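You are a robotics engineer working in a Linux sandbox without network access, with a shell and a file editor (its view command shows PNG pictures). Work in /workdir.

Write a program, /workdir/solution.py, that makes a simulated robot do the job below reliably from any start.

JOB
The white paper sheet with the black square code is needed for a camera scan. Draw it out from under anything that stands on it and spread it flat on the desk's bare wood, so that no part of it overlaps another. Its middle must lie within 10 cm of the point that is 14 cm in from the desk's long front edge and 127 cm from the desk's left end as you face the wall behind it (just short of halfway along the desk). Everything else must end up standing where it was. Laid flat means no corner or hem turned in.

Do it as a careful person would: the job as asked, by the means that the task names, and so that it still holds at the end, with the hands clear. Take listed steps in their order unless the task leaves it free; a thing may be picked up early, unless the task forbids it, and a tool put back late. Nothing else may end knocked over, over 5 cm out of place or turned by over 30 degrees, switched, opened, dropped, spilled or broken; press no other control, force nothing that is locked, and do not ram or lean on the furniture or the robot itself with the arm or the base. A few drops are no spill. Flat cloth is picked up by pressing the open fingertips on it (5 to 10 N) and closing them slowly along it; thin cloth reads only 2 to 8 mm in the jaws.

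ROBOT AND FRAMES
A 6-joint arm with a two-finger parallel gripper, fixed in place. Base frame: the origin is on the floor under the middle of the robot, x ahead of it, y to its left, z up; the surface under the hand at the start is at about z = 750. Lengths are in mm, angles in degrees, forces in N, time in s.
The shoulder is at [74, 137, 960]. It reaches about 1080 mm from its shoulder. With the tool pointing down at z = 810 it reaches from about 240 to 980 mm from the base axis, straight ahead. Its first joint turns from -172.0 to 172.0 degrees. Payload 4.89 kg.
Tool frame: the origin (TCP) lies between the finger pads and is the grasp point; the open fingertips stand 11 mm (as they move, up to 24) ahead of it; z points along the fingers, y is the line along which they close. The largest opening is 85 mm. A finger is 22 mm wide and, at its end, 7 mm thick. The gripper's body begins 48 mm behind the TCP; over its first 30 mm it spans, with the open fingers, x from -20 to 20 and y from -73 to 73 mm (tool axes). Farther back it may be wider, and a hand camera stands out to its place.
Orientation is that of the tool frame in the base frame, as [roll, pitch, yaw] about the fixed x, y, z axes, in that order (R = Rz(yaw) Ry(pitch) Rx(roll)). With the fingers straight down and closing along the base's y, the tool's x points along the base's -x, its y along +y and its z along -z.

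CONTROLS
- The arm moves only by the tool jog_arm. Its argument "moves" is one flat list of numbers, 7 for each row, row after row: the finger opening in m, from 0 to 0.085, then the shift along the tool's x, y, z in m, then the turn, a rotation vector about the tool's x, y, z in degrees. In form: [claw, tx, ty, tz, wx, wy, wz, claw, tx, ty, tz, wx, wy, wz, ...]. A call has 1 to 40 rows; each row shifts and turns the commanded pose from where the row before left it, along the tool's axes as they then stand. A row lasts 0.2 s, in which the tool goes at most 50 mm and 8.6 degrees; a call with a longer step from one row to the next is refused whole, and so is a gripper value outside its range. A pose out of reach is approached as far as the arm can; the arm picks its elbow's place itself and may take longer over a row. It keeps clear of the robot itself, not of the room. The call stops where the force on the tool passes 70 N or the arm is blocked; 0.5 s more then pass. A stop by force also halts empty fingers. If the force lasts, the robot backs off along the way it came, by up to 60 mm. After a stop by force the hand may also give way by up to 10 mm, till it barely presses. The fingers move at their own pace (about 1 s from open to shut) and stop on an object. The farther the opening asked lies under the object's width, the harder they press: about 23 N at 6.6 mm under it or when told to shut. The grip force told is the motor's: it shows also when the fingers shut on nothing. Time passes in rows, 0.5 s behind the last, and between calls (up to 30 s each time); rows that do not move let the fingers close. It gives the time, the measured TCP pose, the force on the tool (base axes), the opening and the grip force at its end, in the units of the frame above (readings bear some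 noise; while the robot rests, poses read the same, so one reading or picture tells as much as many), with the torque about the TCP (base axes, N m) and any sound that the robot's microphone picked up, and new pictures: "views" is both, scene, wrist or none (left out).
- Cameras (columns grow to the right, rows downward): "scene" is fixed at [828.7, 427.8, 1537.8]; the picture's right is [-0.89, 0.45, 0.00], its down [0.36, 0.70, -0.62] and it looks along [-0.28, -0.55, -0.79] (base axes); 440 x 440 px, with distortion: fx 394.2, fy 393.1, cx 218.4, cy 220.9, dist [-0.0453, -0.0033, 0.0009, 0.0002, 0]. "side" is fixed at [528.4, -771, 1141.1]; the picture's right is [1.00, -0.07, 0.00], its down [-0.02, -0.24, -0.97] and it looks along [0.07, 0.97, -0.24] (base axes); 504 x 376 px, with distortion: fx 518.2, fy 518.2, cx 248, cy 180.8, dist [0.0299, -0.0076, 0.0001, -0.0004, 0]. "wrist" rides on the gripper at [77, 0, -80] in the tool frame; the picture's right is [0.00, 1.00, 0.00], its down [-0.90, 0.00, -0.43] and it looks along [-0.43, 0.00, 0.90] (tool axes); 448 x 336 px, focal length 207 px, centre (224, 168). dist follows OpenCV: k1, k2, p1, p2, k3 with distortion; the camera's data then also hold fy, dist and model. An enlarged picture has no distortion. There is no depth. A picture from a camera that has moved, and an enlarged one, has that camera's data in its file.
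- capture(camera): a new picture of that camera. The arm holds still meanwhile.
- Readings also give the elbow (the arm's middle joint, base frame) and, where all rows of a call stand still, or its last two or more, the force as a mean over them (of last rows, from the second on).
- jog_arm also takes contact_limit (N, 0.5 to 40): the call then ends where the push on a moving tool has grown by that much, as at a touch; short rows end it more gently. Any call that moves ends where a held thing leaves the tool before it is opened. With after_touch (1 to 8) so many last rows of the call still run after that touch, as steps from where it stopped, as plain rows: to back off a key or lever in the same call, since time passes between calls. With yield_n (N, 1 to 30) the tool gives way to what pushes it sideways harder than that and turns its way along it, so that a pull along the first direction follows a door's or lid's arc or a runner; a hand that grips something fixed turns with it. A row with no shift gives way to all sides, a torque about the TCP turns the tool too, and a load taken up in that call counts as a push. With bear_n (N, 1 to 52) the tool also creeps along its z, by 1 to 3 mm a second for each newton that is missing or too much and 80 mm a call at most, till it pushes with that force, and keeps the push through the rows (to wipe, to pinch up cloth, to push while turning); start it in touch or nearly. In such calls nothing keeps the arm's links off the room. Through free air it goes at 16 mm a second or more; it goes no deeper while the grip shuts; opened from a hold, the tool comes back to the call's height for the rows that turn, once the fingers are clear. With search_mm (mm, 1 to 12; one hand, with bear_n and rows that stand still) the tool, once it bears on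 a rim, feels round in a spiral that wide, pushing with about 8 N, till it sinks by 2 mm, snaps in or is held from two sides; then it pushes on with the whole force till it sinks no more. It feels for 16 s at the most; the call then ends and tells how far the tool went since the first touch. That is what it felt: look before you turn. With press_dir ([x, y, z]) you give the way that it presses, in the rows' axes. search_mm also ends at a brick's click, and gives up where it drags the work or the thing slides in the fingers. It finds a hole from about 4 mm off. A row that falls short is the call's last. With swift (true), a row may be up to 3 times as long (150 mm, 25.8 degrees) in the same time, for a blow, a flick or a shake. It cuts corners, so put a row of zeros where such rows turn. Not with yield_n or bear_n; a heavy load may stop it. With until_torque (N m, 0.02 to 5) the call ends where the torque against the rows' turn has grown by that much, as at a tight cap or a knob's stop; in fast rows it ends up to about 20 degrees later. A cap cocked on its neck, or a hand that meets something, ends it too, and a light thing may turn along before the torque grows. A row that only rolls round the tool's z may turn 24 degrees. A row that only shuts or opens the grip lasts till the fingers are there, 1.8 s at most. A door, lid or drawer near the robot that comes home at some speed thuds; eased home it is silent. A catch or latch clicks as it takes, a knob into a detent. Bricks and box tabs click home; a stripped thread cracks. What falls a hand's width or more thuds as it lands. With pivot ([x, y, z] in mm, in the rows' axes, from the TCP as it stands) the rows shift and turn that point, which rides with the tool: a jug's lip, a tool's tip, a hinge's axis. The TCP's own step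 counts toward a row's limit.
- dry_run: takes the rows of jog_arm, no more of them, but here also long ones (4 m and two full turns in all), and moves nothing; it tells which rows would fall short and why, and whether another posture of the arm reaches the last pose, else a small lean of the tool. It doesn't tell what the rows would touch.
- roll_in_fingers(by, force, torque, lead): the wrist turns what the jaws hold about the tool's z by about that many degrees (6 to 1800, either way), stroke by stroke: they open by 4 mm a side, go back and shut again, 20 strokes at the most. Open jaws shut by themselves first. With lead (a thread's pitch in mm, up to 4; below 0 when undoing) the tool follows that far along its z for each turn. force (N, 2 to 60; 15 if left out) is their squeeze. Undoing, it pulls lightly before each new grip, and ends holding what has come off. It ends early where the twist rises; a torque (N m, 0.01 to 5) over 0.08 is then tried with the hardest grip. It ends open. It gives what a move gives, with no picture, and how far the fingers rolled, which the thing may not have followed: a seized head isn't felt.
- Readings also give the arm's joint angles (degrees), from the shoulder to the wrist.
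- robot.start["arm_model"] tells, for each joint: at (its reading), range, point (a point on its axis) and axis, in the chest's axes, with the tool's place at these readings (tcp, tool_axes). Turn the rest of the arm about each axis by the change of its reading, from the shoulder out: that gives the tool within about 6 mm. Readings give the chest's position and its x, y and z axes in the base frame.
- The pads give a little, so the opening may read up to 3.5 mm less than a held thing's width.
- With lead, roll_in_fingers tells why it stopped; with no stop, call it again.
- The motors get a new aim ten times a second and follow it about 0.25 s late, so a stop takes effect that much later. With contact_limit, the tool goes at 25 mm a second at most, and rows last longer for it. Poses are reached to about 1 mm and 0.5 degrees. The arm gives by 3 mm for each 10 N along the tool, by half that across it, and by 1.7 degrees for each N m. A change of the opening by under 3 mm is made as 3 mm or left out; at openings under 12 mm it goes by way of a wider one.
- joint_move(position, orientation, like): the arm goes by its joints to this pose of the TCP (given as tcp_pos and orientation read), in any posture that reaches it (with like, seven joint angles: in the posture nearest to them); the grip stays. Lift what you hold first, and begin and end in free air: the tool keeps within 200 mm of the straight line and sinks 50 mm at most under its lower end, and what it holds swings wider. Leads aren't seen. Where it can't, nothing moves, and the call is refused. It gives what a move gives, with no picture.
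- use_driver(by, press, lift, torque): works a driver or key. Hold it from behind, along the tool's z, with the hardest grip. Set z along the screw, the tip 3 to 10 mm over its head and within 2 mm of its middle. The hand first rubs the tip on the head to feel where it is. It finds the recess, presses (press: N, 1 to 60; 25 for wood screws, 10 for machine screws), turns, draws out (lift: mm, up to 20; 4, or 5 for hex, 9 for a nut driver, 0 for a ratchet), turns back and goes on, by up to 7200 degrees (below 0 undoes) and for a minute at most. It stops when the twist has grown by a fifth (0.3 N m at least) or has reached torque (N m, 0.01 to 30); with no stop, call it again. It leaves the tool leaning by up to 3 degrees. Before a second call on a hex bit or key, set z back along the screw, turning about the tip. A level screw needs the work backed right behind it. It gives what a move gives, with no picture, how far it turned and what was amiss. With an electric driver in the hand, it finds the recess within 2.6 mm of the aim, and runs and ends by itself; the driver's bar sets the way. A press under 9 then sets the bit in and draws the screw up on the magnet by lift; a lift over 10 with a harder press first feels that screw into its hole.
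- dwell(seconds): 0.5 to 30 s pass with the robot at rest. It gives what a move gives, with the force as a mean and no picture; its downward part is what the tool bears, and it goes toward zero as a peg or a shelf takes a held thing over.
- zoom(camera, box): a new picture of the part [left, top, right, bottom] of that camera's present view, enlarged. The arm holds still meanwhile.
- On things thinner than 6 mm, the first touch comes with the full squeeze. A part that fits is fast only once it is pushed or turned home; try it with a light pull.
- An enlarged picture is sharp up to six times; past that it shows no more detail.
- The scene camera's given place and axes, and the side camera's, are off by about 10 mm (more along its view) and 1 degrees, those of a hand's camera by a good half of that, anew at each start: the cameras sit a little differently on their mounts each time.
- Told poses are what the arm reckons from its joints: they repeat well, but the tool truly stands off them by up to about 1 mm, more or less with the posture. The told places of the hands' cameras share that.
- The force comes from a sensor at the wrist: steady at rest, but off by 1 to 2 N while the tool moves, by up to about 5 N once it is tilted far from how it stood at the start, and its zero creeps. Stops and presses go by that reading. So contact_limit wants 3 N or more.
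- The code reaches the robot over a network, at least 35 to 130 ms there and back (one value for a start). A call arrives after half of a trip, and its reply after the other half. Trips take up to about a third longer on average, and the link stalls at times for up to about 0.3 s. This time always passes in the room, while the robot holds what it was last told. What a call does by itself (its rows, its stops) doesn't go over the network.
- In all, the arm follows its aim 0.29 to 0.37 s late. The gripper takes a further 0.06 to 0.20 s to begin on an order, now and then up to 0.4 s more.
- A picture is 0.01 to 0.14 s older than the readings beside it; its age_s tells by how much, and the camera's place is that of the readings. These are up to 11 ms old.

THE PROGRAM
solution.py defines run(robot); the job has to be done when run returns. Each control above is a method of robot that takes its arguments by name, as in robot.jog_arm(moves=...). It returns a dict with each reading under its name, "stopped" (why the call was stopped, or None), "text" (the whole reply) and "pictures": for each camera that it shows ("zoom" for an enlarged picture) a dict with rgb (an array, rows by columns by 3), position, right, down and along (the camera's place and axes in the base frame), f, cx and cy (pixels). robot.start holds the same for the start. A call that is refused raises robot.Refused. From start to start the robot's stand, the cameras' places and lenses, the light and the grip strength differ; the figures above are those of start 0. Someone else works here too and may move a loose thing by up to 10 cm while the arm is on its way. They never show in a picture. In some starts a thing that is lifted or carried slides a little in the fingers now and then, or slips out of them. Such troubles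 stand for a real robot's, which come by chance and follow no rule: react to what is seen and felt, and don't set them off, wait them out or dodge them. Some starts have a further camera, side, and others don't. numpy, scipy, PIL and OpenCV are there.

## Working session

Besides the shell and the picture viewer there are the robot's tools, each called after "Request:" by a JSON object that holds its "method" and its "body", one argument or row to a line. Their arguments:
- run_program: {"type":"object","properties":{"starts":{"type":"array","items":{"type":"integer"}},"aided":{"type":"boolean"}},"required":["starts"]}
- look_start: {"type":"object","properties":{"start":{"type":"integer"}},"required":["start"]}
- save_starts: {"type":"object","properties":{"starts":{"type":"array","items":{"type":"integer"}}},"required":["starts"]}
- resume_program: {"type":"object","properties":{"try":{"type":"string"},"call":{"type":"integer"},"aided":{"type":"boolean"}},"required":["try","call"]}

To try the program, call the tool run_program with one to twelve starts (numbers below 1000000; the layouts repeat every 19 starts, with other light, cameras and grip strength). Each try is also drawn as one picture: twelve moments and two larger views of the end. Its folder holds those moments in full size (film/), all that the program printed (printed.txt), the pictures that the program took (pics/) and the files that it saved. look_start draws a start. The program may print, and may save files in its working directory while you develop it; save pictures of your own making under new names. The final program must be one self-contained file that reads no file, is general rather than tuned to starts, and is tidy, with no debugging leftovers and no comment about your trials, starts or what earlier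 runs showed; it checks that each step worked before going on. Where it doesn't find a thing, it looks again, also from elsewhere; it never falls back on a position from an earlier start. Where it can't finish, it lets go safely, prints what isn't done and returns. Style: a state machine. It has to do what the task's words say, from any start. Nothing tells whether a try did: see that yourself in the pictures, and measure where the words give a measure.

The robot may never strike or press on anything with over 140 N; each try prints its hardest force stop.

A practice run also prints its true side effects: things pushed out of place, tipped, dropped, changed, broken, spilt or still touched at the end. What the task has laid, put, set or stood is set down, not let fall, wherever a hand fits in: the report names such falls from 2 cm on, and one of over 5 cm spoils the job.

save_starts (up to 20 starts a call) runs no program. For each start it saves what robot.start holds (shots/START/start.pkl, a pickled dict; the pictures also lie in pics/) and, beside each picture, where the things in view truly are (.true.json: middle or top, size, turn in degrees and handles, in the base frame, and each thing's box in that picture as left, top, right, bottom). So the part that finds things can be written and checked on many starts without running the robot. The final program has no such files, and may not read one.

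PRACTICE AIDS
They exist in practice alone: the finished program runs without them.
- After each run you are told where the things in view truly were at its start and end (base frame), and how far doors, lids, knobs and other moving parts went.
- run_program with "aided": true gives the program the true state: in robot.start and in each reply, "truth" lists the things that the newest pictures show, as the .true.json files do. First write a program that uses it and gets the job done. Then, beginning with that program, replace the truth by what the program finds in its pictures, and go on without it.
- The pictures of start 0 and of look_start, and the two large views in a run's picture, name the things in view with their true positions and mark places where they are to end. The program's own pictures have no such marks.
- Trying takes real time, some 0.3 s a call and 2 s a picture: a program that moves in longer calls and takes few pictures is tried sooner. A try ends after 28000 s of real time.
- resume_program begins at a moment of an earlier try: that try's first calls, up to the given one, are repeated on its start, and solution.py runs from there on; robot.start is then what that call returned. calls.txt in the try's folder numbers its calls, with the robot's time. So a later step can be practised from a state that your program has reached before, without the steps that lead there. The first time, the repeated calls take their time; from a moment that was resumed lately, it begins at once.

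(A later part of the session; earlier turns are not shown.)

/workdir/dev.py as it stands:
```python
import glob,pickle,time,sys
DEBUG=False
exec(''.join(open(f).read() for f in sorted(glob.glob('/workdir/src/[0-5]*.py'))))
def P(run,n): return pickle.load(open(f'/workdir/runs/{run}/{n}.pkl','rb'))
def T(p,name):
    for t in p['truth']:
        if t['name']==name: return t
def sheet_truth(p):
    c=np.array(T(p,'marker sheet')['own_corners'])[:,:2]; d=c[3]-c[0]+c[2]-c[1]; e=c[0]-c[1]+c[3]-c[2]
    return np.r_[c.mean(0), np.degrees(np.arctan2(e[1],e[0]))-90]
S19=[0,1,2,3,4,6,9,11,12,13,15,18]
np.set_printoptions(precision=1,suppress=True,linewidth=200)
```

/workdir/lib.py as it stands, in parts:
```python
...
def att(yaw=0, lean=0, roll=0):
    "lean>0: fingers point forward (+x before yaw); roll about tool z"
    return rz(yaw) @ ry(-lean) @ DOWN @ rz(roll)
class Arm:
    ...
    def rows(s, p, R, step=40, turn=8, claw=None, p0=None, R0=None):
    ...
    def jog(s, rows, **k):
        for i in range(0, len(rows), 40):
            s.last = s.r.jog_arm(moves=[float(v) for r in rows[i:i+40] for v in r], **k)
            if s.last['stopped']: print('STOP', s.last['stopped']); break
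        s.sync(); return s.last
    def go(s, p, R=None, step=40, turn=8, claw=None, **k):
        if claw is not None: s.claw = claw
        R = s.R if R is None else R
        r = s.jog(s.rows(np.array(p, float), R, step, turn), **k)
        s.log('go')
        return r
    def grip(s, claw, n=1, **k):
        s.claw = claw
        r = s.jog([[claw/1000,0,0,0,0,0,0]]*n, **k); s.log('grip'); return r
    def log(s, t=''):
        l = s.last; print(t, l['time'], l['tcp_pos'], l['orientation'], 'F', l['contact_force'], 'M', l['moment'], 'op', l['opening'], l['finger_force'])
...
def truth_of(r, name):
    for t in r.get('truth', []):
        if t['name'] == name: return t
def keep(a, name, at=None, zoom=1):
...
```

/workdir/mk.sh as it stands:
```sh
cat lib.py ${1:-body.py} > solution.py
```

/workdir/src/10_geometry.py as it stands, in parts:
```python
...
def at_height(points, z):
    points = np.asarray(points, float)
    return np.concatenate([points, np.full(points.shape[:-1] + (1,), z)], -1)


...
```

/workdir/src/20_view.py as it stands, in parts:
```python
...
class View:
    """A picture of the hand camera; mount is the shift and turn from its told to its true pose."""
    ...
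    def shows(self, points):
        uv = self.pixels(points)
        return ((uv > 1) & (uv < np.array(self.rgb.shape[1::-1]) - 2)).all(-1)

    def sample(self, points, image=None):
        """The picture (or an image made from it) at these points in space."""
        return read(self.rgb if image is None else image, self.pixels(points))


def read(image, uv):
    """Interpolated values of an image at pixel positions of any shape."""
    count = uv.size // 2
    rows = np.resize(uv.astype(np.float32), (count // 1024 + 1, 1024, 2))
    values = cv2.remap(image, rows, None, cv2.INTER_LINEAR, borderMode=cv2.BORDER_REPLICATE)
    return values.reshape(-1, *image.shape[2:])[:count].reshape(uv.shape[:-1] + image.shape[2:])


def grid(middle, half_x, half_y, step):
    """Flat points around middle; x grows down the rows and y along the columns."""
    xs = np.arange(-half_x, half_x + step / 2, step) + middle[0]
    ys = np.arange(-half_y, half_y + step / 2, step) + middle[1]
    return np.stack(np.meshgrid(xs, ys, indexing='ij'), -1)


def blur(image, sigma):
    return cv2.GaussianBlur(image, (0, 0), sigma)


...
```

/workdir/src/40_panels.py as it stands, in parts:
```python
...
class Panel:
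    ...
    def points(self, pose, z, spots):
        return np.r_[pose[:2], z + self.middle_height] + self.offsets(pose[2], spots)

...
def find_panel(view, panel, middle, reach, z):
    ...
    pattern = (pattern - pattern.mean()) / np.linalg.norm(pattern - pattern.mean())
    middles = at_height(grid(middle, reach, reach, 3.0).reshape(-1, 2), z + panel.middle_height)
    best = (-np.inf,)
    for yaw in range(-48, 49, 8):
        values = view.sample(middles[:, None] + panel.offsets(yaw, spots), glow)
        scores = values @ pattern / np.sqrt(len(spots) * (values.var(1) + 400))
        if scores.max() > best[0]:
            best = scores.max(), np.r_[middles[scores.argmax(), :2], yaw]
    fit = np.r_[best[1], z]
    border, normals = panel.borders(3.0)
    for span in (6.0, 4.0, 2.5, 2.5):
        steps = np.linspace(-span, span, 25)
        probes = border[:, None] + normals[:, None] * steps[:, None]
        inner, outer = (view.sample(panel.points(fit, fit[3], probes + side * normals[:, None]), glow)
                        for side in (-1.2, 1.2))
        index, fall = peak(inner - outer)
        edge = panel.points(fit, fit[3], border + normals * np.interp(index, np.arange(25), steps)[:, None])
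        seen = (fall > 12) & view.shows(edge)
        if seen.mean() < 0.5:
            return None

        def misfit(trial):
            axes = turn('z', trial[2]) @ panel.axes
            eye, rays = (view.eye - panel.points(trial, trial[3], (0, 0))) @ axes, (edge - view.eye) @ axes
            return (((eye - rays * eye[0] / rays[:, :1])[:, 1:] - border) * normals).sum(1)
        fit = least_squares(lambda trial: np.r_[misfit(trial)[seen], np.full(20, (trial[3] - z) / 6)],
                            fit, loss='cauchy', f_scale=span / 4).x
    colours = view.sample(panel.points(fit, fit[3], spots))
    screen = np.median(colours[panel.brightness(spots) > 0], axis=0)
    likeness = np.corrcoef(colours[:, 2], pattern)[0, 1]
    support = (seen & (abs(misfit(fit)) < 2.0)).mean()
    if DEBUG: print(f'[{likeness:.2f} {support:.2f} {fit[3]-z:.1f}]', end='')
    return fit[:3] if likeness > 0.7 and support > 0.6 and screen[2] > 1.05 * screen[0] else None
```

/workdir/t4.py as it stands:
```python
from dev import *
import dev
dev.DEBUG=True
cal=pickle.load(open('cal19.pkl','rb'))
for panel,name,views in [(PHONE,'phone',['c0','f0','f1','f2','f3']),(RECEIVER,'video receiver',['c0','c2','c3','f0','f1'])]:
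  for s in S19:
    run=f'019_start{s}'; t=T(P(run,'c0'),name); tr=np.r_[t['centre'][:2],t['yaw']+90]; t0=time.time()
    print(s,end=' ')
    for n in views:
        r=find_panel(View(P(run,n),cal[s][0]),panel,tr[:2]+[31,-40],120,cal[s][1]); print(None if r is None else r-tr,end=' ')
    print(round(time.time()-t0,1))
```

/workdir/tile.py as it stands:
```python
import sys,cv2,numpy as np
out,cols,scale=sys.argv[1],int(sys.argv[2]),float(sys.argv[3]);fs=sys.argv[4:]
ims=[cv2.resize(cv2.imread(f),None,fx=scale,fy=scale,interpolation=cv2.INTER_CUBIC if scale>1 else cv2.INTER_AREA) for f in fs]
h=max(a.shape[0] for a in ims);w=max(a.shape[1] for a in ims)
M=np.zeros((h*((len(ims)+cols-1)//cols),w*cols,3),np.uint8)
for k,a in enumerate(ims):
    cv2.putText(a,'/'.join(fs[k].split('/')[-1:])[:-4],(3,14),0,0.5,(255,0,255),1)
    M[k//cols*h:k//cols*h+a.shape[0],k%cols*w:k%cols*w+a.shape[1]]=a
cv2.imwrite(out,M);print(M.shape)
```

View /workdir/pics/t.png

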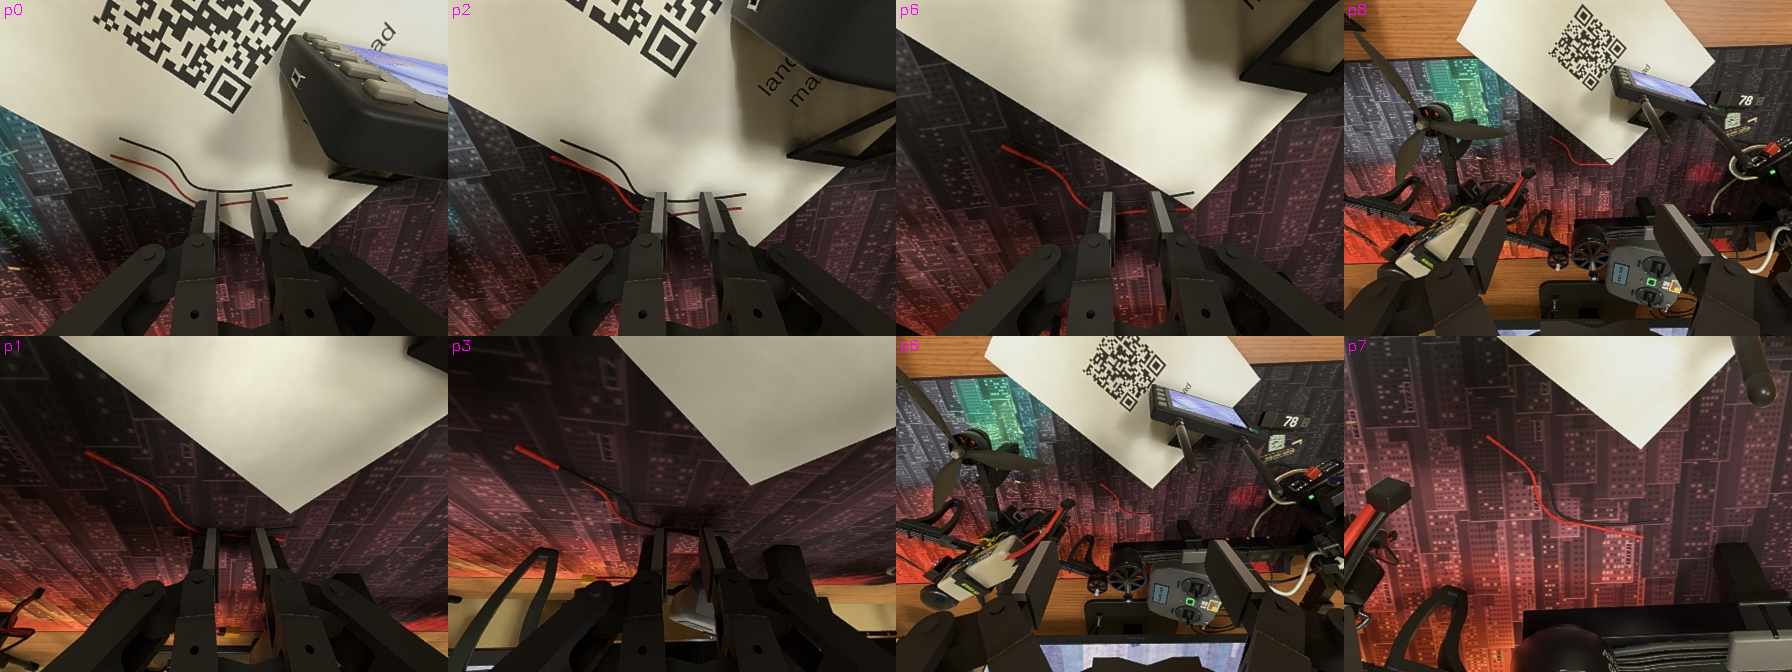

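```bash
cd /workdir && python3 - <<'E'
s=open('src/40_panels.py').read()
s=s.replace("fit = np.r_[best[1], z]","fit = np.r_[best[1], 0.0]")
s=s.replace("panel.points(fit, fit[3],","panel.points(fit, z,").replace("panel.points(trial, trial[3],","panel.points(trial, z,")
s=s.replace("* normals).sum(1)\n","* normals).sum(1) - trial[3]\n")
s=s.replace("""least_squares(lambda trial: np.r_[misfit(trial)[seen], np.full(20, (trial[3] - z) / 6)],
                            fit, loss""","least_squares(lambda trial: misfit(trial)[seen], fit, loss")
s=s.replace("{fit[3]-z:.1f}","{fit[3]:.1f}")
open('src/40_panels.py','w').write(s)
E
python3 t4.py | head -12
cat > t7.py <<'E'
from dev import *
cal=pickle.load(open('cal19.pkl','rb'))
ims=[]
for s in S19:
    run=f'019_start{s}'; sh=sheet_truth(P(run,'s0'))
    v=View(P(run,'s0'),cal[s][0]); w=View(P(run,'s2'),cal[s][0])
    g=at_height(grid(sh[:2]-[300,0],260,600,4),750); top=v.sample(g,blur(v.rgb,1.0))
    g2=at_height(grid(sh[:2]+[-300,1150],260,300,4),750); top2=w.sample(g2,blur(w.rgb,1.0))
    ch=lambda t: np.diff(-np.log(t+5),axis=-1)
    ref=np.median(ch(top)[50:90,120:180].reshape(-1,2),0)
    t=np.hstack([top,top2]); d=(ch(t)-ref)
    print(s,ref*100, np.median(ch(top)[5:20].reshape(-1,2),0)*100, np.median(ch(top2)[50:90,-20:].reshape(-1,2),0)*100,np.median(ch(top2)[40:60,10:40].reshape(-1,2),0)*100)
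    m=(abs(d[...,0])<0.13)&(abs(d[...,1])<0.22)&(t[...,0]>50)
    ims.append(np.hstack([t,np.dstack([m*255]*3)]).clip(0,255).astype(np.uint8))
cv2.imwrite('pics/t.png',np.hstack([np.vstack(ims[:6]),np.vstack(ims[6:])])[...,::-1])
E
python3 t7.py
```

```text
0 [0.93 0.97 -0.1][ 0.1 -0.2  0.3] [0.91 0.97 -0.2][-0.1 -0.2  0. ] [0.95 0.97 -0.0][ 0.7 -0.4 -0.3] [0.96 0.98 0.3][ 0.5 -0.5  0.5] [0.96 0.98 0.3][-0.6 -0.4  0. ] 2.7
1 [0.90 0.96 -0.4][-0.9 -0.3  0.6] [0.85 0.97 -0.6][-0.3 -0.1  0.7] [0.89 0.96 -0.5][-1.8  0.6  0.1] [0.87 0.98 -0.5][-2.   0.8  0.2] [0.88 0.98 -0.5][-0.4  0.8  0.3] 2.6
2 [0.89 0.97 -0.5][ 0.8 -1.4 -0.4] [0.84 0.97 -0.8][ 1.1 -1.7  0.2] [0.88 0.98 -0.6][ 0.8 -1.3 -0.1] [0.83 0.97 -0.9][-0.7 -0.8 -0.3] [0.84 0.99 -0.7][ 1.3 -0.7  0.2] 2.7
3 [0.90 0.98 -0.5][-1.3 -1.7 -0. ] [0.84 0.98 -0.5][-1.4 -2.  -0.3] [0.83 0.97 -0.8][-3.4 -1.  -0.2] [0.82 0.97 -0.9][-1.6 -1.1 -0.2] [0.90 0.98 -0.5][ 0.9 -1.2  0.1] 2.8
4 [0.92 0.97 -0.2][-2.7 -0.  -0.3] [0.89 0.97 -0.3][-3.1  0.1 -0.5] [0.91 0.97 -0.3][-4.4  0.4 -0.8] [0.90 0.96 -0.3][-6.1 -0.2 -1. ] [0.90 0.97 -0.3][-5.9 -0.3 -0.7] 2.7
6 [0.89 0.97 -0.4][-1.4  0.2  0.3] [0.85 0.96 -0.5][-1.4 -0.1  0.1] [0.88 0.97 -0.4][-0.4  0.1  0.2] [0.88 0.99 -0.5][-2.  -0.1  0.1] [0.87 0.98 -0.6][-1.5 -0.1  0.3] 2.7
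9 [0.87 0.98 -0.8][ 1.1 -0.6  0.4] [0.82 0.85 -1.0][ 1.3 -1.1  0.1] [0.84 0.87 -1.1][0.8 0.1 1.1] [0.75 0.84 -1.4][-1.9  0.4  0.8] [0.72 0.81 -1.6][-0.5  0.2  1.4] 2.8
11 [0.91 0.97 -0.2][-0.3 -0.9  0.1] [0.86 0.97 -0.4][-0.3 -1.   0.1] [0.89 0.97 -0.4][-1.5 -0.5  0.3] [0.91 0.97 -0.2][-1.1 -0.5 -0. ] [0.93 0.98 -0.1][-0.9 -0.6 -0. ] 2.7
12 [0.92 0.97 -0.2][0.5 1.1 0.4] [0.88 0.97 -0.3][0.5 1.  0.6] [0.92 0.97 -0.2][0.7 0.5 0.7] [0.94 0.97 -0.1][-0.   0.4  0.5] [0.93 0.97 -0.1][-0.8  0.3  0.1] 2.8
13 [0.90 0.97 -0.1][-0.2  0.5  0.1] [0.87 0.97 -0.2][-0.1 -0.  -0.1] [0.91 0.97 -0.2][-0.9  0.  -0.2] [0.91 0.97 -0.2][-1.1  0.  -0.3] [0.90 0.98 -0.2][-1.6  0.   0.1] 2.6
15 [0.91 0.97 -0.2][-1.3 -1.4 -0.1] [0.88 0.97 -0.4][-1.  -1.6 -0.1] [0.89 0.97 -0.4][-3.5 -1.9 -0.4] [0.89 0.98 -0.6][-3.1 -1.5 -0.2] [0.91 0.98 -0.3][-1.9 -1.8 -0.3] 2.7
18 [0.87 0.98 -0.5][-0.9  1.3 -0.1] [0.85 0.97 -0.5][-0.8  1.1 -0.3] [0.86 0.87 -0.9][-2.3  1.9 -0.2] [0.83 0.97 -0.8][-2.5  1.  -0.3] [0.83 0.87 -0.7][-1.   1.  -0.3] 2.9
0 [43.5 60.2] [18.9 31.9] [17.  48.1] [-15.6 -26.7]
1 [44.7 59.8] [19.8 32. ] [18.4 46.9] [-16.5 -29.8]
2 [46.1 60.3] [20.8 32.7] [18.7 47.6] [-15.2 -29.6]
3 [40.3 55.8] [14.  27.2] [13.1 43.5] [-21.9 -32.6]
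4 [43.  54.8] [17.2 24.8] [16.4 41.2] [-18.4 -35.7]
6 [42.9 58.7] [17.6 30.8] [16.6 47.1] [-18.2 -30.4]
9 [41.8 54. ] [16.  25.6] [13.8 39.8] [-19.8 -35. ]
11 [42.9 58.3] [17.7 30.2] [16.  45.5] [-18.8 -31.7]
12 [42.9 57.7] [17.2 30. ] [16.  45.5] [-17.8 -30.5]
13 [42.6 58.1] [18.1 29.2] [16.5 44.9] [-16.8 -30.5]
15 [41.4 60.1] [16.2 31.5] [14.5 46.9] [-20.8 -30.3]
18 [39.4 52.1] [14.  23.8] [11.8 38.9] [-20.8 -35. ]
```

View /workdir/pics/t.png

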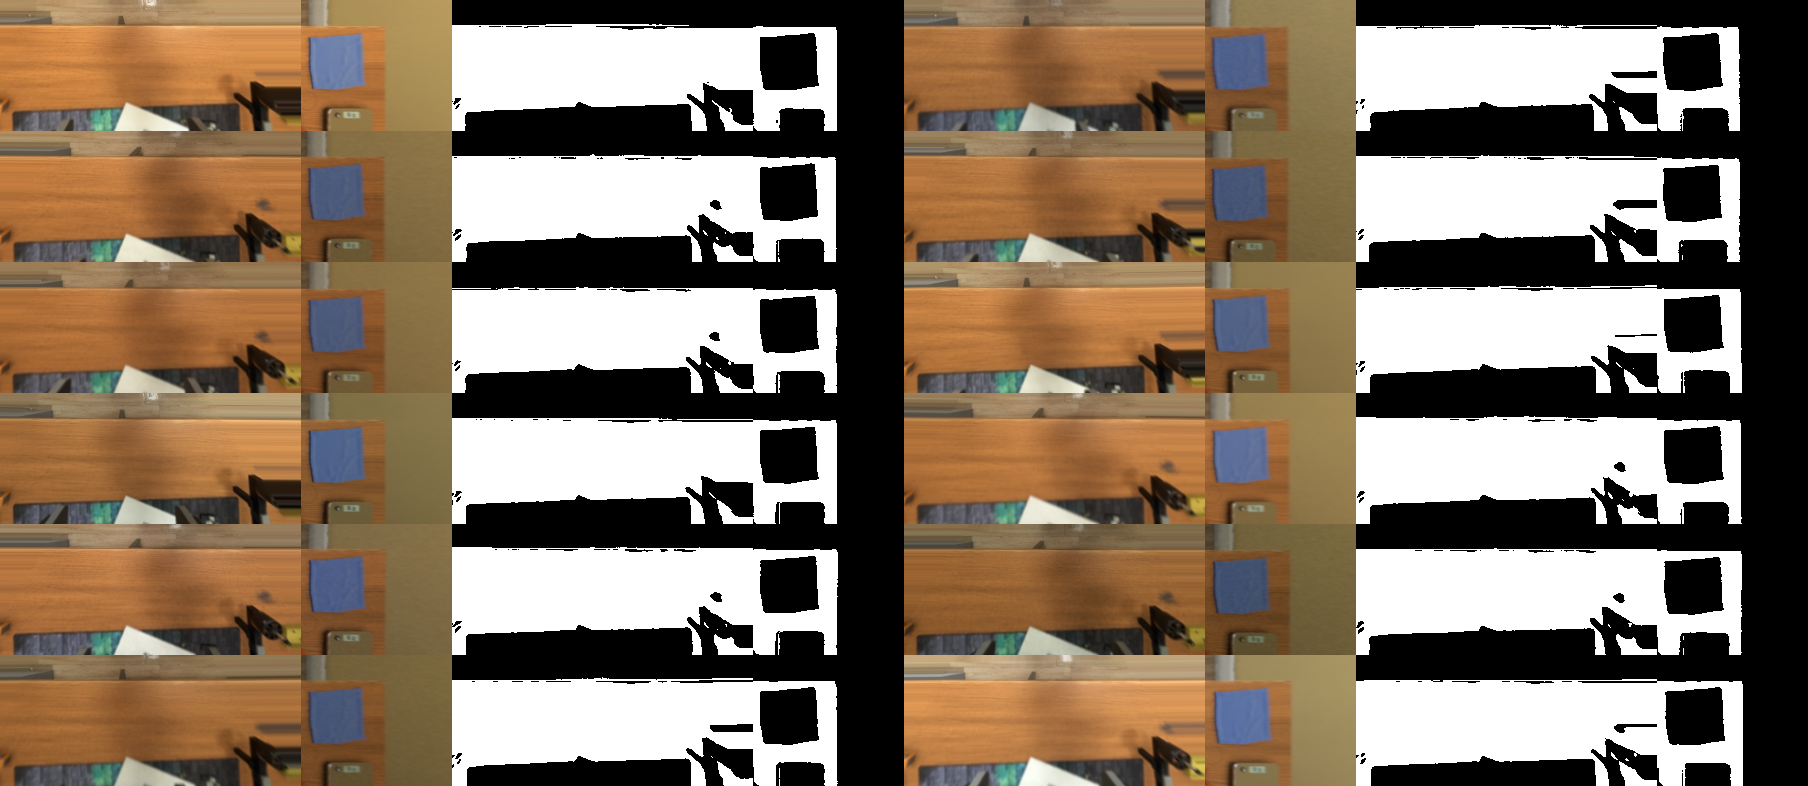

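```bash
cd /workdir && cut -c1-250 runs/012_start0/printed.txt | head -22; sed -n '/^def stroke/,/^def run/p' runs/012_start0/solution.py; ls runs/009_start0 runs/012_start0 | tr '\n' ' '
cat > t8.py <<'E'
from dev import *
cal=pickle.load(open('cal19.pkl','rb'))
def topv(p,mid,hx,hy,step=0.6,z=753):
    v=View(p,cal[0][0]); g=at_height(grid(mid,hx,hy,step),z); im=(v.sample(g)*v.shows(g)[...,None]).clip(0,255).astype(np.uint8)[::-1,::-1].copy()
    for x in range(0,1200,50):
        r=int((mid[0]+hx-x)/step)
        if 0<r<im.shape[0]: cv2.line(im,(0,r),(8,r),(0,255,0)); cv2.putText(im,str(x),(10,r+4),0,0.4,(0,255,0))
    for y in range(-400,400,50):
        c=int((mid[1]+hy-y)/step)
        if 0<c<im.shape[1]: cv2.line(im,(c,0),(c,8),(0,255,0)); cv2.putText(im,str(y),(c-10,20),0,0.4,(0,255,0))
    return im
if __name__=='__main__':
  ims=[topv(P('019_start0','c0'),(900,70),160,250),topv(P('019_start0','f0'),(900,70),160,250),topv(P('012_start0','p0'),(900,70),160,250),topv(P('012_start0','p2'),(900,70),160,250)]
  cv2.imwrite('pics/t.png',np.vstack([np.hstack(ims[:2]),np.hstack(ims[2:])])[...,::-1])
E
python3 t8.py
```

```text
go 42.8 [858.8, 108.2, 800.4] [-179.9, 0.2, -179.9] F [0.4, -0.4, 0.1] M [0.05, 0.06, 0.0] op 0.0 16.9
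STOP stopped in row 8: the force on the tool changed by as much as was asked; the commanded pose now lies on the row's line, as far along as the tool got
go 44.9 [858.7, 108.3, 777.7] [-179.9, 0.3, -179.9] F [0.3, 0.1, 0.8] M [0.0, 0.05, 0.0] op 0.0 16.6
grip 46.3 [859.1, 108.4, 777.5] [-179.9, 0.4, -179.9] F [-5.6, 0.0, 22.6] M [0.02, 0.28, -0.01] op 0.0 16.3
 49.2 [835.5, 118.3, 777.3] [-179.7, 1.6, 179.9] F [12.9, -3.7, 21.3] M [0.02, -0.04, -0.04] op 0.0 16.7
   T marker sheet {'centre': [891.0, 67.0, 753.0], 'top_z': 757.0, 'own_corners': [[865.0, 247.0, 757.0], [730.0, -17.0, 751.0], [917.0, -113.0, 753.0], [1052.0, 152.0, 754.0]], 'lies_open': 1.0}
   T video receiver {'centre': [921.0, 175.0, 793.0], 'yaw': -93.0, 'tilt': 73}
   T black jumper wire {'centre': [981.0, 74.0, 754.0], 'top_z': 754.0}
 52.4 [802.4, 130.8, 777.4] [-179.7, 1.4, 179.9] F [10.4, -4.9, 22.5] M [-0.03, 0.05, -0.03] op 0.0 16.1
   T marker sheet {'centre': [853.0, 74.0, 753.0], 'top_z': 755.0, 'own_corners': [[843.0, 256.0, 753.0], [686.0, 4.0, 750.0], [864.0, -107.0, 753.0], [1021.0, 145.0, 753.0]], 'lies_open': 1.0}
   T video receiver {'centre': [892.0, 179.0, 793.0], 'yaw': -98.0, 'tilt': 73}
   T black jumper wire {'centre': [944.0, 73.0, 754.0], 'top_z': 754.0}
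go 53.4 [797.3, 132.6, 793.3] [179.8, -1.1, 179.9] F [-0.1, -0.3, -0.5] M [0.05, -0.01, -0.03] op 0.0 16.9
go 54.7 [758.2, 72.8, 801.3] [179.5, 0.0, -179.5] F [0.5, 0.0, -0.5] M [-0.02, 0.09, -0.01] op 0.0 16.5
STOP stopped in row 8: the force on the tool changed by as much as was asked; the commanded pose now lies on the row's line, as far along as the tool got
go 56.9 [758.1, 72.3, 774.6] [179.6, -0.1, -179.6] F [0.1, -0.3, 1.5] M [0.04, 0.01, -0.02] op 0.0 16.9
grip 58.3 [758.3, 72.3, 774.5] [179.6, 0.0, -179.6] F [-3.2, -0.2, 11.8] M [0.04, 0.05, -0.02] op 0.0 16.6
 60.9 [735.1, 71.8, 774.6] [179.6, 0.4, -179.6] F [4.5, 0.3, 10.3] M [0.01, 0.0, -0.05] op 0.0 16.6
   T marker sheet {'centre': [829.0, 69.0, 753.0], 'top_z': 757.0, 'own_corners': [[829.0, 251.0, 753.0], [659.0, 8.0, 757.0], [830.0, -112.0, 753.0], [1001.0, 131.0, 753.0]], 'lies_open': 1.0}
   T video receiver {'centre': [874.0, 172.0, 793.0], 'yaw': -101.0, 'tilt': 73}
   T black jumper wire {'centre': [921.0, 63.0, 754.0], 'top_z': 754.0}
 63.4 [711.1, 72.1, 774.4] [179.8, 0.4, -179.8] F [5.4, 0.8, 13.7] M [0.02, 0.06, -0.07] op 0.0 16.5
def stroke(a, p, ds, F):
    a.go([*p, 800], att(0), claw=0)
    a.go([*p, 755], contact_limit=4, step=5)
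    a.grip(0, 3, bear_n=F)
    for d in ds:
        r = a.jog(a.rows(a.p + [*d, 0], a.R, step=3), bear_n=F, views='wrist'); a.log(); tru(r, N)
    a.go(a.p + [0, 0, 30], att(0))
def run(robot):
runs/009_start0: calls.txt film film.png p0.pkl p0.png p1.pkl p1.png p2.pkl p2.png p3.pkl p3.png p4.pkl p4.png p5.pkl p5.png p6.pkl p6.png p7.pkl p7.png p8.pkl p8.png pics printed.txt solution.py  runs/012_start0: calls.txt film film.png p0.pkl p0.png p1.pkl p1.png p2.pkl p2.png p3.png pics printed.txt solution.py 
```

View /workdir/pics/t.png

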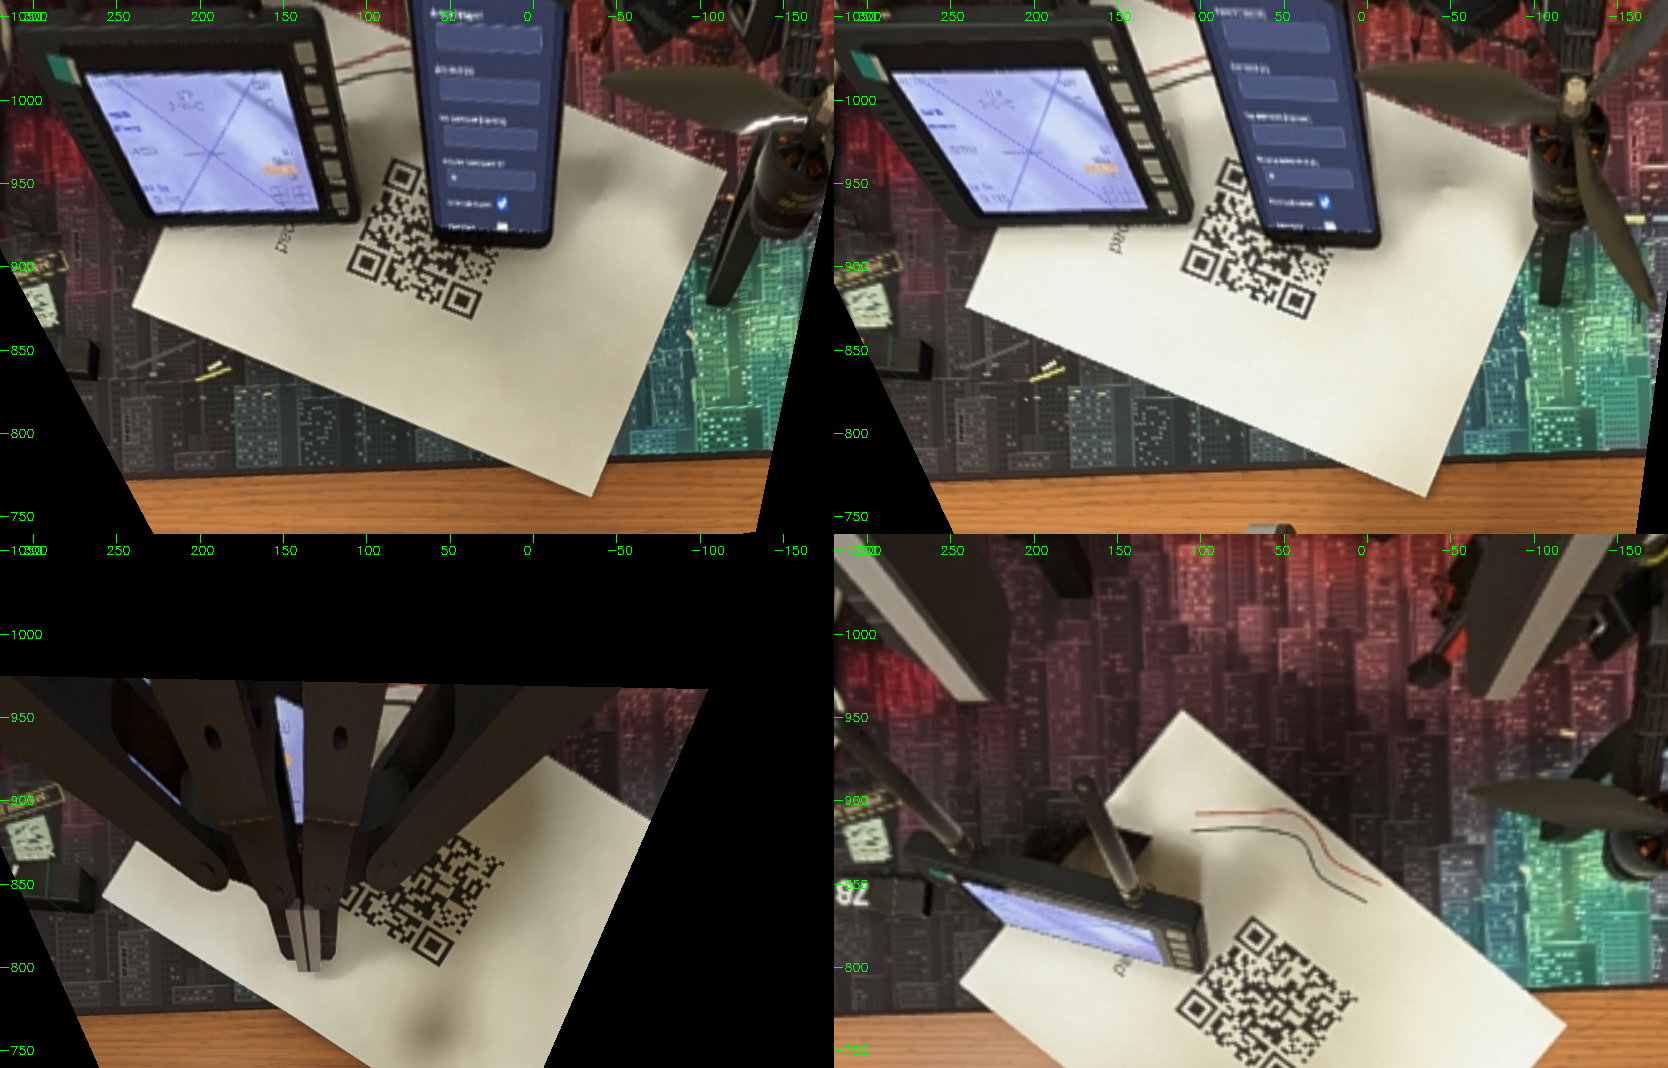

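```bash
cd /workdir && sed -n 24,29p runs/009_start0/calls.txt | cut -c1-200; cat > body.py <<'E'
def st(r):
    t=truth_of(r,'marker sheet'); c=np.array(t['own_corners'])[:,:2]; e=c[0]-c[1]+c[3]-c[2]
    print('   ',np.round(r['tcp_pos']),round(r['orientation'][2]),'sheet',c.mean(0),round(np.degrees(np.arctan2(e[1],e[0]))-90,1),'L',c[0],'R',c[2],[(t['name'][:5],t['centre'][:2],t.get('yaw')) for t in r['truth'] if t['name'][:5] in('video','black') or 'USB' in t['name'] or 'usb' in t['name']])
def stroke(a, p, ds, F, yaw=0):
    a.go([*p, 800], att(yaw), claw=0)
    a.go([*p, 755], contact_limit=4, step=5)
    a.grip(0, 3, bear_n=F)
    for d in ds:
        yaw+=d[2]
        r = a.jog(a.rows(a.p + [*d[:2], 0], att(yaw), step=3, turn=2), bear_n=F, views='wrist'); st(r)
    a.go(a.p + [0, 0, 30], att(yaw))
def run(robot):
    Arm.log=lambda s,t='':None
    a = Arm(robot)
    stroke(a, [858, 108], [[-30, 8, 10], [-32, 10, 10]], 22, -10)
    stroke(a, [758, 80], [[-25, 0, 10], [-25, 0, 10], [-25, 0, 10]], 22, -15)
    a.go([720, 60, 1000], att(0, -5), claw=85)
    a.go([860, 60, 1000], att(0, -10)); st(keep(a,'p2',[880,75,753],2))
E
sh mk.sh
```

```text
24 38.0 s joint_move
25 40.6 s jog_arm
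26 40.7 s capture
27 40.8 s zoom
```

Request:
{"method": "resume_program", "body": {
  "try": "runs/009_start0",
  "call": 27,
  "aided": true
}}

```text
start 0: the program crashed; ended at 71 s after 16 calls; force stops 0; side effects: phone was pushed out of place; picture: runs/020_start0/film.png
truly, at the start (base frame, mm): marker sheet middle [917.0, 63.0, 753.0], its own corners [[877.0, 240.0, 753.0], [763.0, -34.0, 753.0], [957.0, -115.0, 753.0], [1071.0, 159.0, 754.0]], 100% lying open; desk front strip top [600.0, -320.0, 750.0], turned -90.0 degrees; lock nut middle [857.0, -106.0, 877.0], turned -90.0 degrees; aisle side propeller middle [851.0, -90.0, 870.0], turned -90.0 degrees; aisle side small motor middle [857.0, -106.0, 857.0], turned to 0.0 degrees (shut 0.0, open 360.0); propeller nut middle [659.0, 397.0, 907.0], turned -90.0 degrees; aisle side heavy motor middle [659.0, 397.0, 860.0], turned to -0.0 degrees (shut 0.0, open 360.0); phone middle [930.0, 24.0, 828.0], turned -93.0 degrees; inner whip aerial middle [962.0, 131.0, 875.0], turned to -0.0 degrees (shut 0.0, open 75.0); outer whip aerial middle [961.0, 207.0, 877.0], turned to -0.0 degrees (shut 0.0, open 75.0); video receiver middle [938.0, 172.0, 793.0], turned -89.0 degrees; usb stick middle [844.0, 294.0, 758.0], turned -4.0 degrees; phone stand middle [965.0, 22.0, 784.0], turned to 44.0 degrees (shut 0.0, open 44.0); propeller nut middle [1035.0, 64.0, 911.0], turned -90.0 degrees; inner heavy motor middle [1035.0, 64.0, 864.0], turned to -0.0 degrees (shut 0.0, open 360.0); cream flight battery middle [984.0, -91.0, 881.0], turned -90.0 degrees
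truly, at the end (base frame, mm): marker sheet middle [776.0, 58.0, 756.0], its own corners [[773.0, 239.0, 754.0], [611.0, -2.0, 775.0], [777.0, -124.0, 752.0], [946.0, 120.0, 753.0]], 100% lying open; desk front strip top [600.0, -320.0, 750.0], turned -90.0 degrees; inner whip aerial middle [835.0, 115.0, 875.0], turned to -0.1 degrees (shut 0.0, open 75.0); outer whip aerial middle [849.0, 190.0, 877.0], turned to -0.1 degrees (shut 0.0, open 75.0); receiver power button middle [809.0, 99.0, 825.0], slid to -0.0 (shut 0.0, open 1.0); propeller nut middle [1035.0, 64.0, 911.0], turned -90.0 degrees; receiver search button middle [805.0, 99.0, 811.0], slid to -0.0 (shut 0.0, open 1.0); lock nut middle [856.0, -106.0, 877.0], turned -90.0 degrees; aisle side propeller middle [850.0, -90.0, 870.0], turned -90.0 degrees; receiver band button middle [801.0, 100.0, 798.0], slid to -0.0 (shut 0.0, open 1.0); aisle side small motor middle [856.0, -106.0, 857.0], turned to -0.0 degrees (shut 0.0, open 360.0); inner heavy motor middle [1035.0, 64.0, 864.0], turned to 0.0 degrees (shut 0.0, open 360.0); receiver channel button middle [797.0, 101.0, 784.0], slid to -0.0 (shut 0.0, open 1.0); video receiver middle [820.0, 160.0, 793.0], turned -100.0 degrees; receiver record button middle [793.0, 102.0, 771.0], slid to -0.0 (shut 0.0, open 1.0); black jumper wire middle [868.0, 64.0, 755.0]
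truly, parts that move: aisle side small motor turns from 0 (shut) to 360 (open) degrees: 0 at the start, 0 to 0 on the way, -0 at the end; aisle side heavy motor turns from 0 (shut) to 360 (open) degrees: -0 at the start, -0 to -0 on the way, -0 at the end; inner whip aerial turns from 0 (shut) to 75 (open) degrees: -0 at the start, -0.1 to -0 on the way, -0.1 at the end; outer whip aerial turns from 0 (shut) to 75 (open) degrees: -0 at the start, -0.1 to -0 on the way, -0.1 at the end; phone stand turns from 0 (shut) to 44 (open) degrees: 44 at the start, 44 to 44 on the way, 44 at the end; inner heavy motor turns from 0 (shut) to 360 (open) degrees: -0 at the start, -0 to -0 on the way, 0 at the end; receiver power button slides from 0 (shut) to 1 (open) mm: -0 at the start, -0 to -0 on the way, -0 at the end; receiver search button slides from 0 (shut) to 1 (open) mm: -0 at the start, -0 to -0 on the way, -0 at the end
STOP stopped in row 8: the force on the tool changed by as much as was asked; the commanded pose now lies on the row's line, as far along as the tool got
    [836. 115. 777.] 180 sheet [898.  64.] -25.1 L [866. 243.] R [ 930. -115.] [('video', [924.0, 173.0], -92.0), ('black', [988.0, 74.0], None), ('usb s', [844.0, 294.0], -4.0)]
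    [803. 124. 778.] -170 sheet [864.5  72. ] -25.5 L [833. 250.] R [ 896. -105.] [('video', [891.0, 179.0], -92.0), ('black', [955.0, 80.0], None), ('usb s', [844.0, 294.0], -4.0)]
STOP stopped in row 8: the force on the tool changed by as much as was asked; the commanded pose now lies on the row's line, as far along as the tool got
    [738.  79. 774.] 175 sheet [848.75  68.5 ] -25.3 L [817. 247.] R [ 881. -100.] [('video', [872.0, 174.0], -95.0), ('black', [932.0, 75.0], None), ('usb s', [844.0, 294.0], -4.0)]
    [713.  79. 774.] -175 sheet [831.25  67.25] -23.9 L [795. 243.] R [872. -82.] [('video', [845.0, 166.0], -98.0), ('black', [900.0, 69.0], None), ('usb s', [844.0, 294.0], -4.0)]
    [688.  79. 775.] -165 sheet [809.5  64.5] -23.5 L [773. 239.] R [843. -76.] [('video', [820.0, 160.0], -100.0), ('black', [870.0, 70.0], None), ('usb s', [844.0, 294.0], -4.0)]
Traceback (most recent call last):
  File "solution.py", line 115, in run
    a.go([860, 60, 1000], att(0, -10)); st(keep(a,'p2',[880,75,753],2))
                                        ~~^^^^^^^^^^^^^^^^^^^^^^^^^^^^^
  File "solution.py", line 100, in st
    print('   ',np.round(r['tcp_pos']),round(r['orientation'][2]),'sheet',c.mean(0),round(np.degrees(np.arctan2(e[1],e[0]))-90,1),'L',c[0],'R',c[2],[(t['name'][:5],t['centre'][:2],t.get('yaw')) for t in r['truth'] if t['name'][:5] in('video','black') or 'USB' in t['name'] or 'usb' in t['name']])
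                         ~^^^^^^^^^^^
KeyError: 'tcp_pos'
```

```bash
cd /workdir && ls runs/020_start0/pics; python3 tile.py pics/t.png 4 1 runs/020_start0/pics/*.png; cat runs/020_start0/calls.txt | tail -17 | cut -c1-150
```

```text
036_zoom.json
036_zoom.png
041_wrist.json
041_wrist.png
042_wrist.json
042_wrist.png
049_wrist.json
049_wrist.png
050_wrist.json
050_wrist.png
052_wrist.json
052_wrist.png
057_zoom.json
057_zoom.png
(672, 1792, 3)
27 40.8 s zoom
28 42.9 s jog_arm
29 45.0 s jog_arm
30 46.4 s jog_arm
31 49.4 s jog_arm
32 52.5 s jog_arm
33 53.5 s jog_arm
34 55.1 s jog_arm
35 57.3 s jog_arm
36 58.6 s jog_arm
37 61.2 s jog_arm
38 63.8 s jog_arm
39 66.4 s jog_arm
40 67.4 s jog_arm
41 69.4 s jog_arm
42 71.0 s jog_arm
43 71.1 s zoom
```

View /workdir/runs/020_start0/film.png

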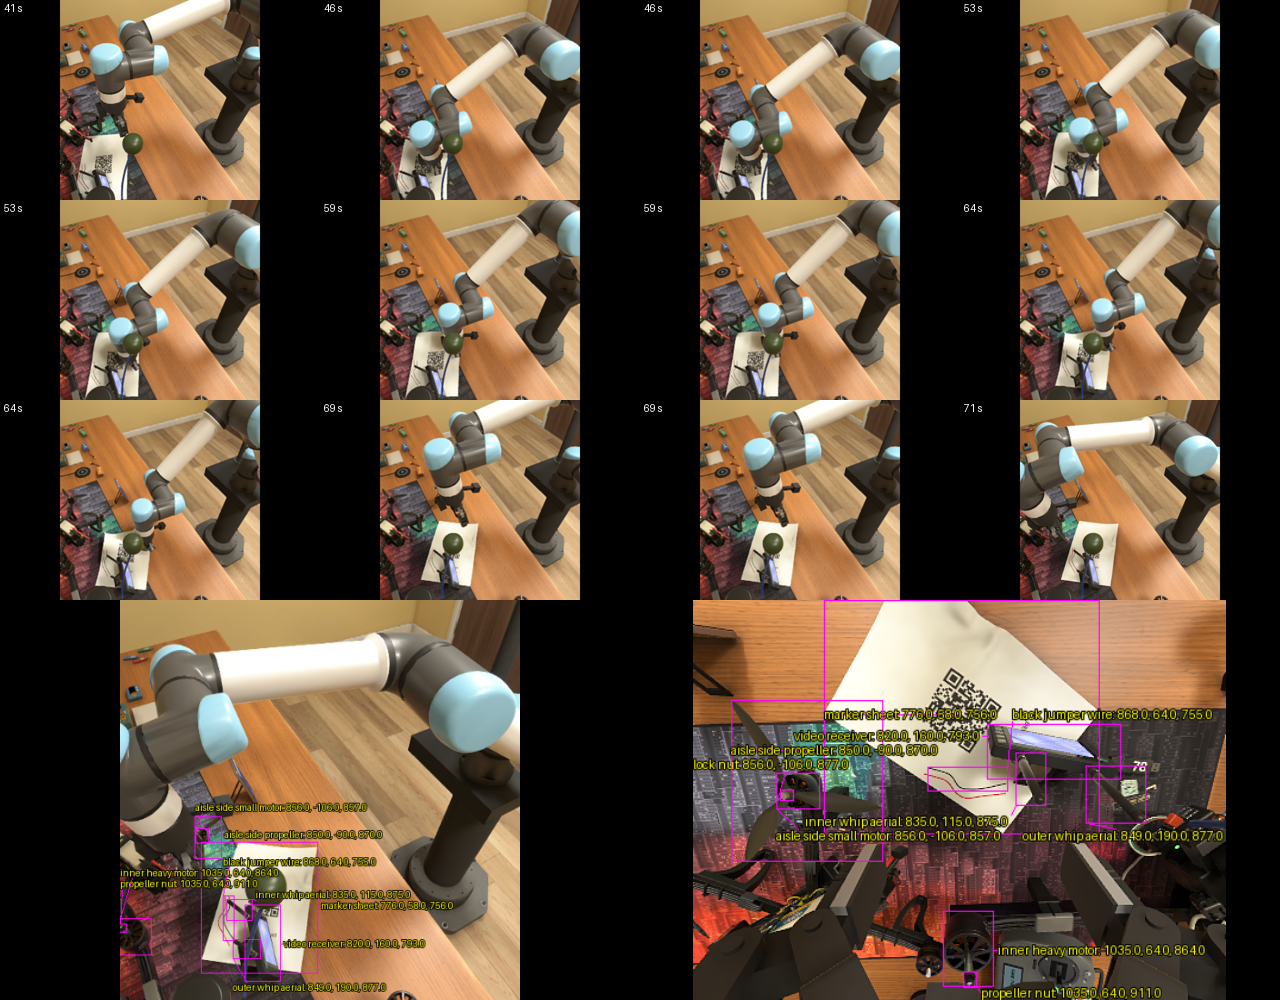

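```bash
cd /workdir && cat > t9.py <<'E'
from dev import *
cal=pickle.load(open('cal19.pkl','rb'))
def topv(p,mid,hx,hy,step,m,z=753):
    v=View(p,m); g=at_height(grid(mid,hx,hy,step),z); im=(v.sample(g)*v.shows(g)[...,None]).clip(0,255)[::-1,::-1]
    im=(255*(im/255)**0.6).astype(np.uint8).copy()
    for x in range(0,1200,10):
        r=int((mid[0]+hx-x)/step)
        if 0<r<im.shape[0]: cv2.line(im,(0,r),(8,r),(0,255,0)); cv2.putText(im,str(x),(10,r+4),0,0.35,(0,255,0))
    for y in range(-400,400,10):
        c=int((mid[1]+hy-y)/step)
        if 0<c<im.shape[1]: cv2.line(im,(c,0),(c,8),(0,255,0)); cv2.putText(im,str(y),(c-12,20),0,0.3,(0,255,0))
    return im
if __name__=='__main__':
  r1=[topv(P('019_start0',n),(890,-105),45,40,0.25,cal[0][0]) for n in ['c0','c1','c2','f0','f1']]
  r2=[topv(P('019_start0',n),(860,260),45,40,0.25,cal[0][0]) for n in ['c0','c1','c3','f0']]+[topv(P('012_start0','p2'),(860,260),45,40,0.25,cal[0][0])]
  cv2.imwrite('pics/t.png',np.vstack([np.hstack(r1),np.hstack(r2)])[...,::-1])
  for n in ['s0','c0','c1','c3','f0']:
    for t in P('019_start0',n)['truth']:
        if 'usb' in t['name'] or 'drone' in t['name']: print({k:v for k,v in t.items() if k!='box'})
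E
python3 t9.py; grep -h -A12 '"usb stick"' shots/0/pics/*scene*.true.json | tr -d ' \n' | cut -c1-300
```

```text
{'name': 'long-legged drone', 'centre': [1015.0, -132.0, 828.0], 'size': [337.0, 352.0, 151.0], 'yaw': -90.0, 'tilt': 0, 'foot_top_z': [753.0, 904.0]}
{"time_s":0.0,"things":[{"name":"markersheet","centre":[917.0,63.0,753.0],"corners":[[1071.0,159.0,754.0],[877.0,240.0,753.0],[763.0,-34.0,753.0],[957.0,-115.0,753.0]],"top_z":754.0,"own_corners":[[877.0,240.0,753.0],[763.0,-34.0,753.0],[957.0,-115.0,753.0],[1071.0,159.0,754.0]],"lies_open":1.0,"box
```

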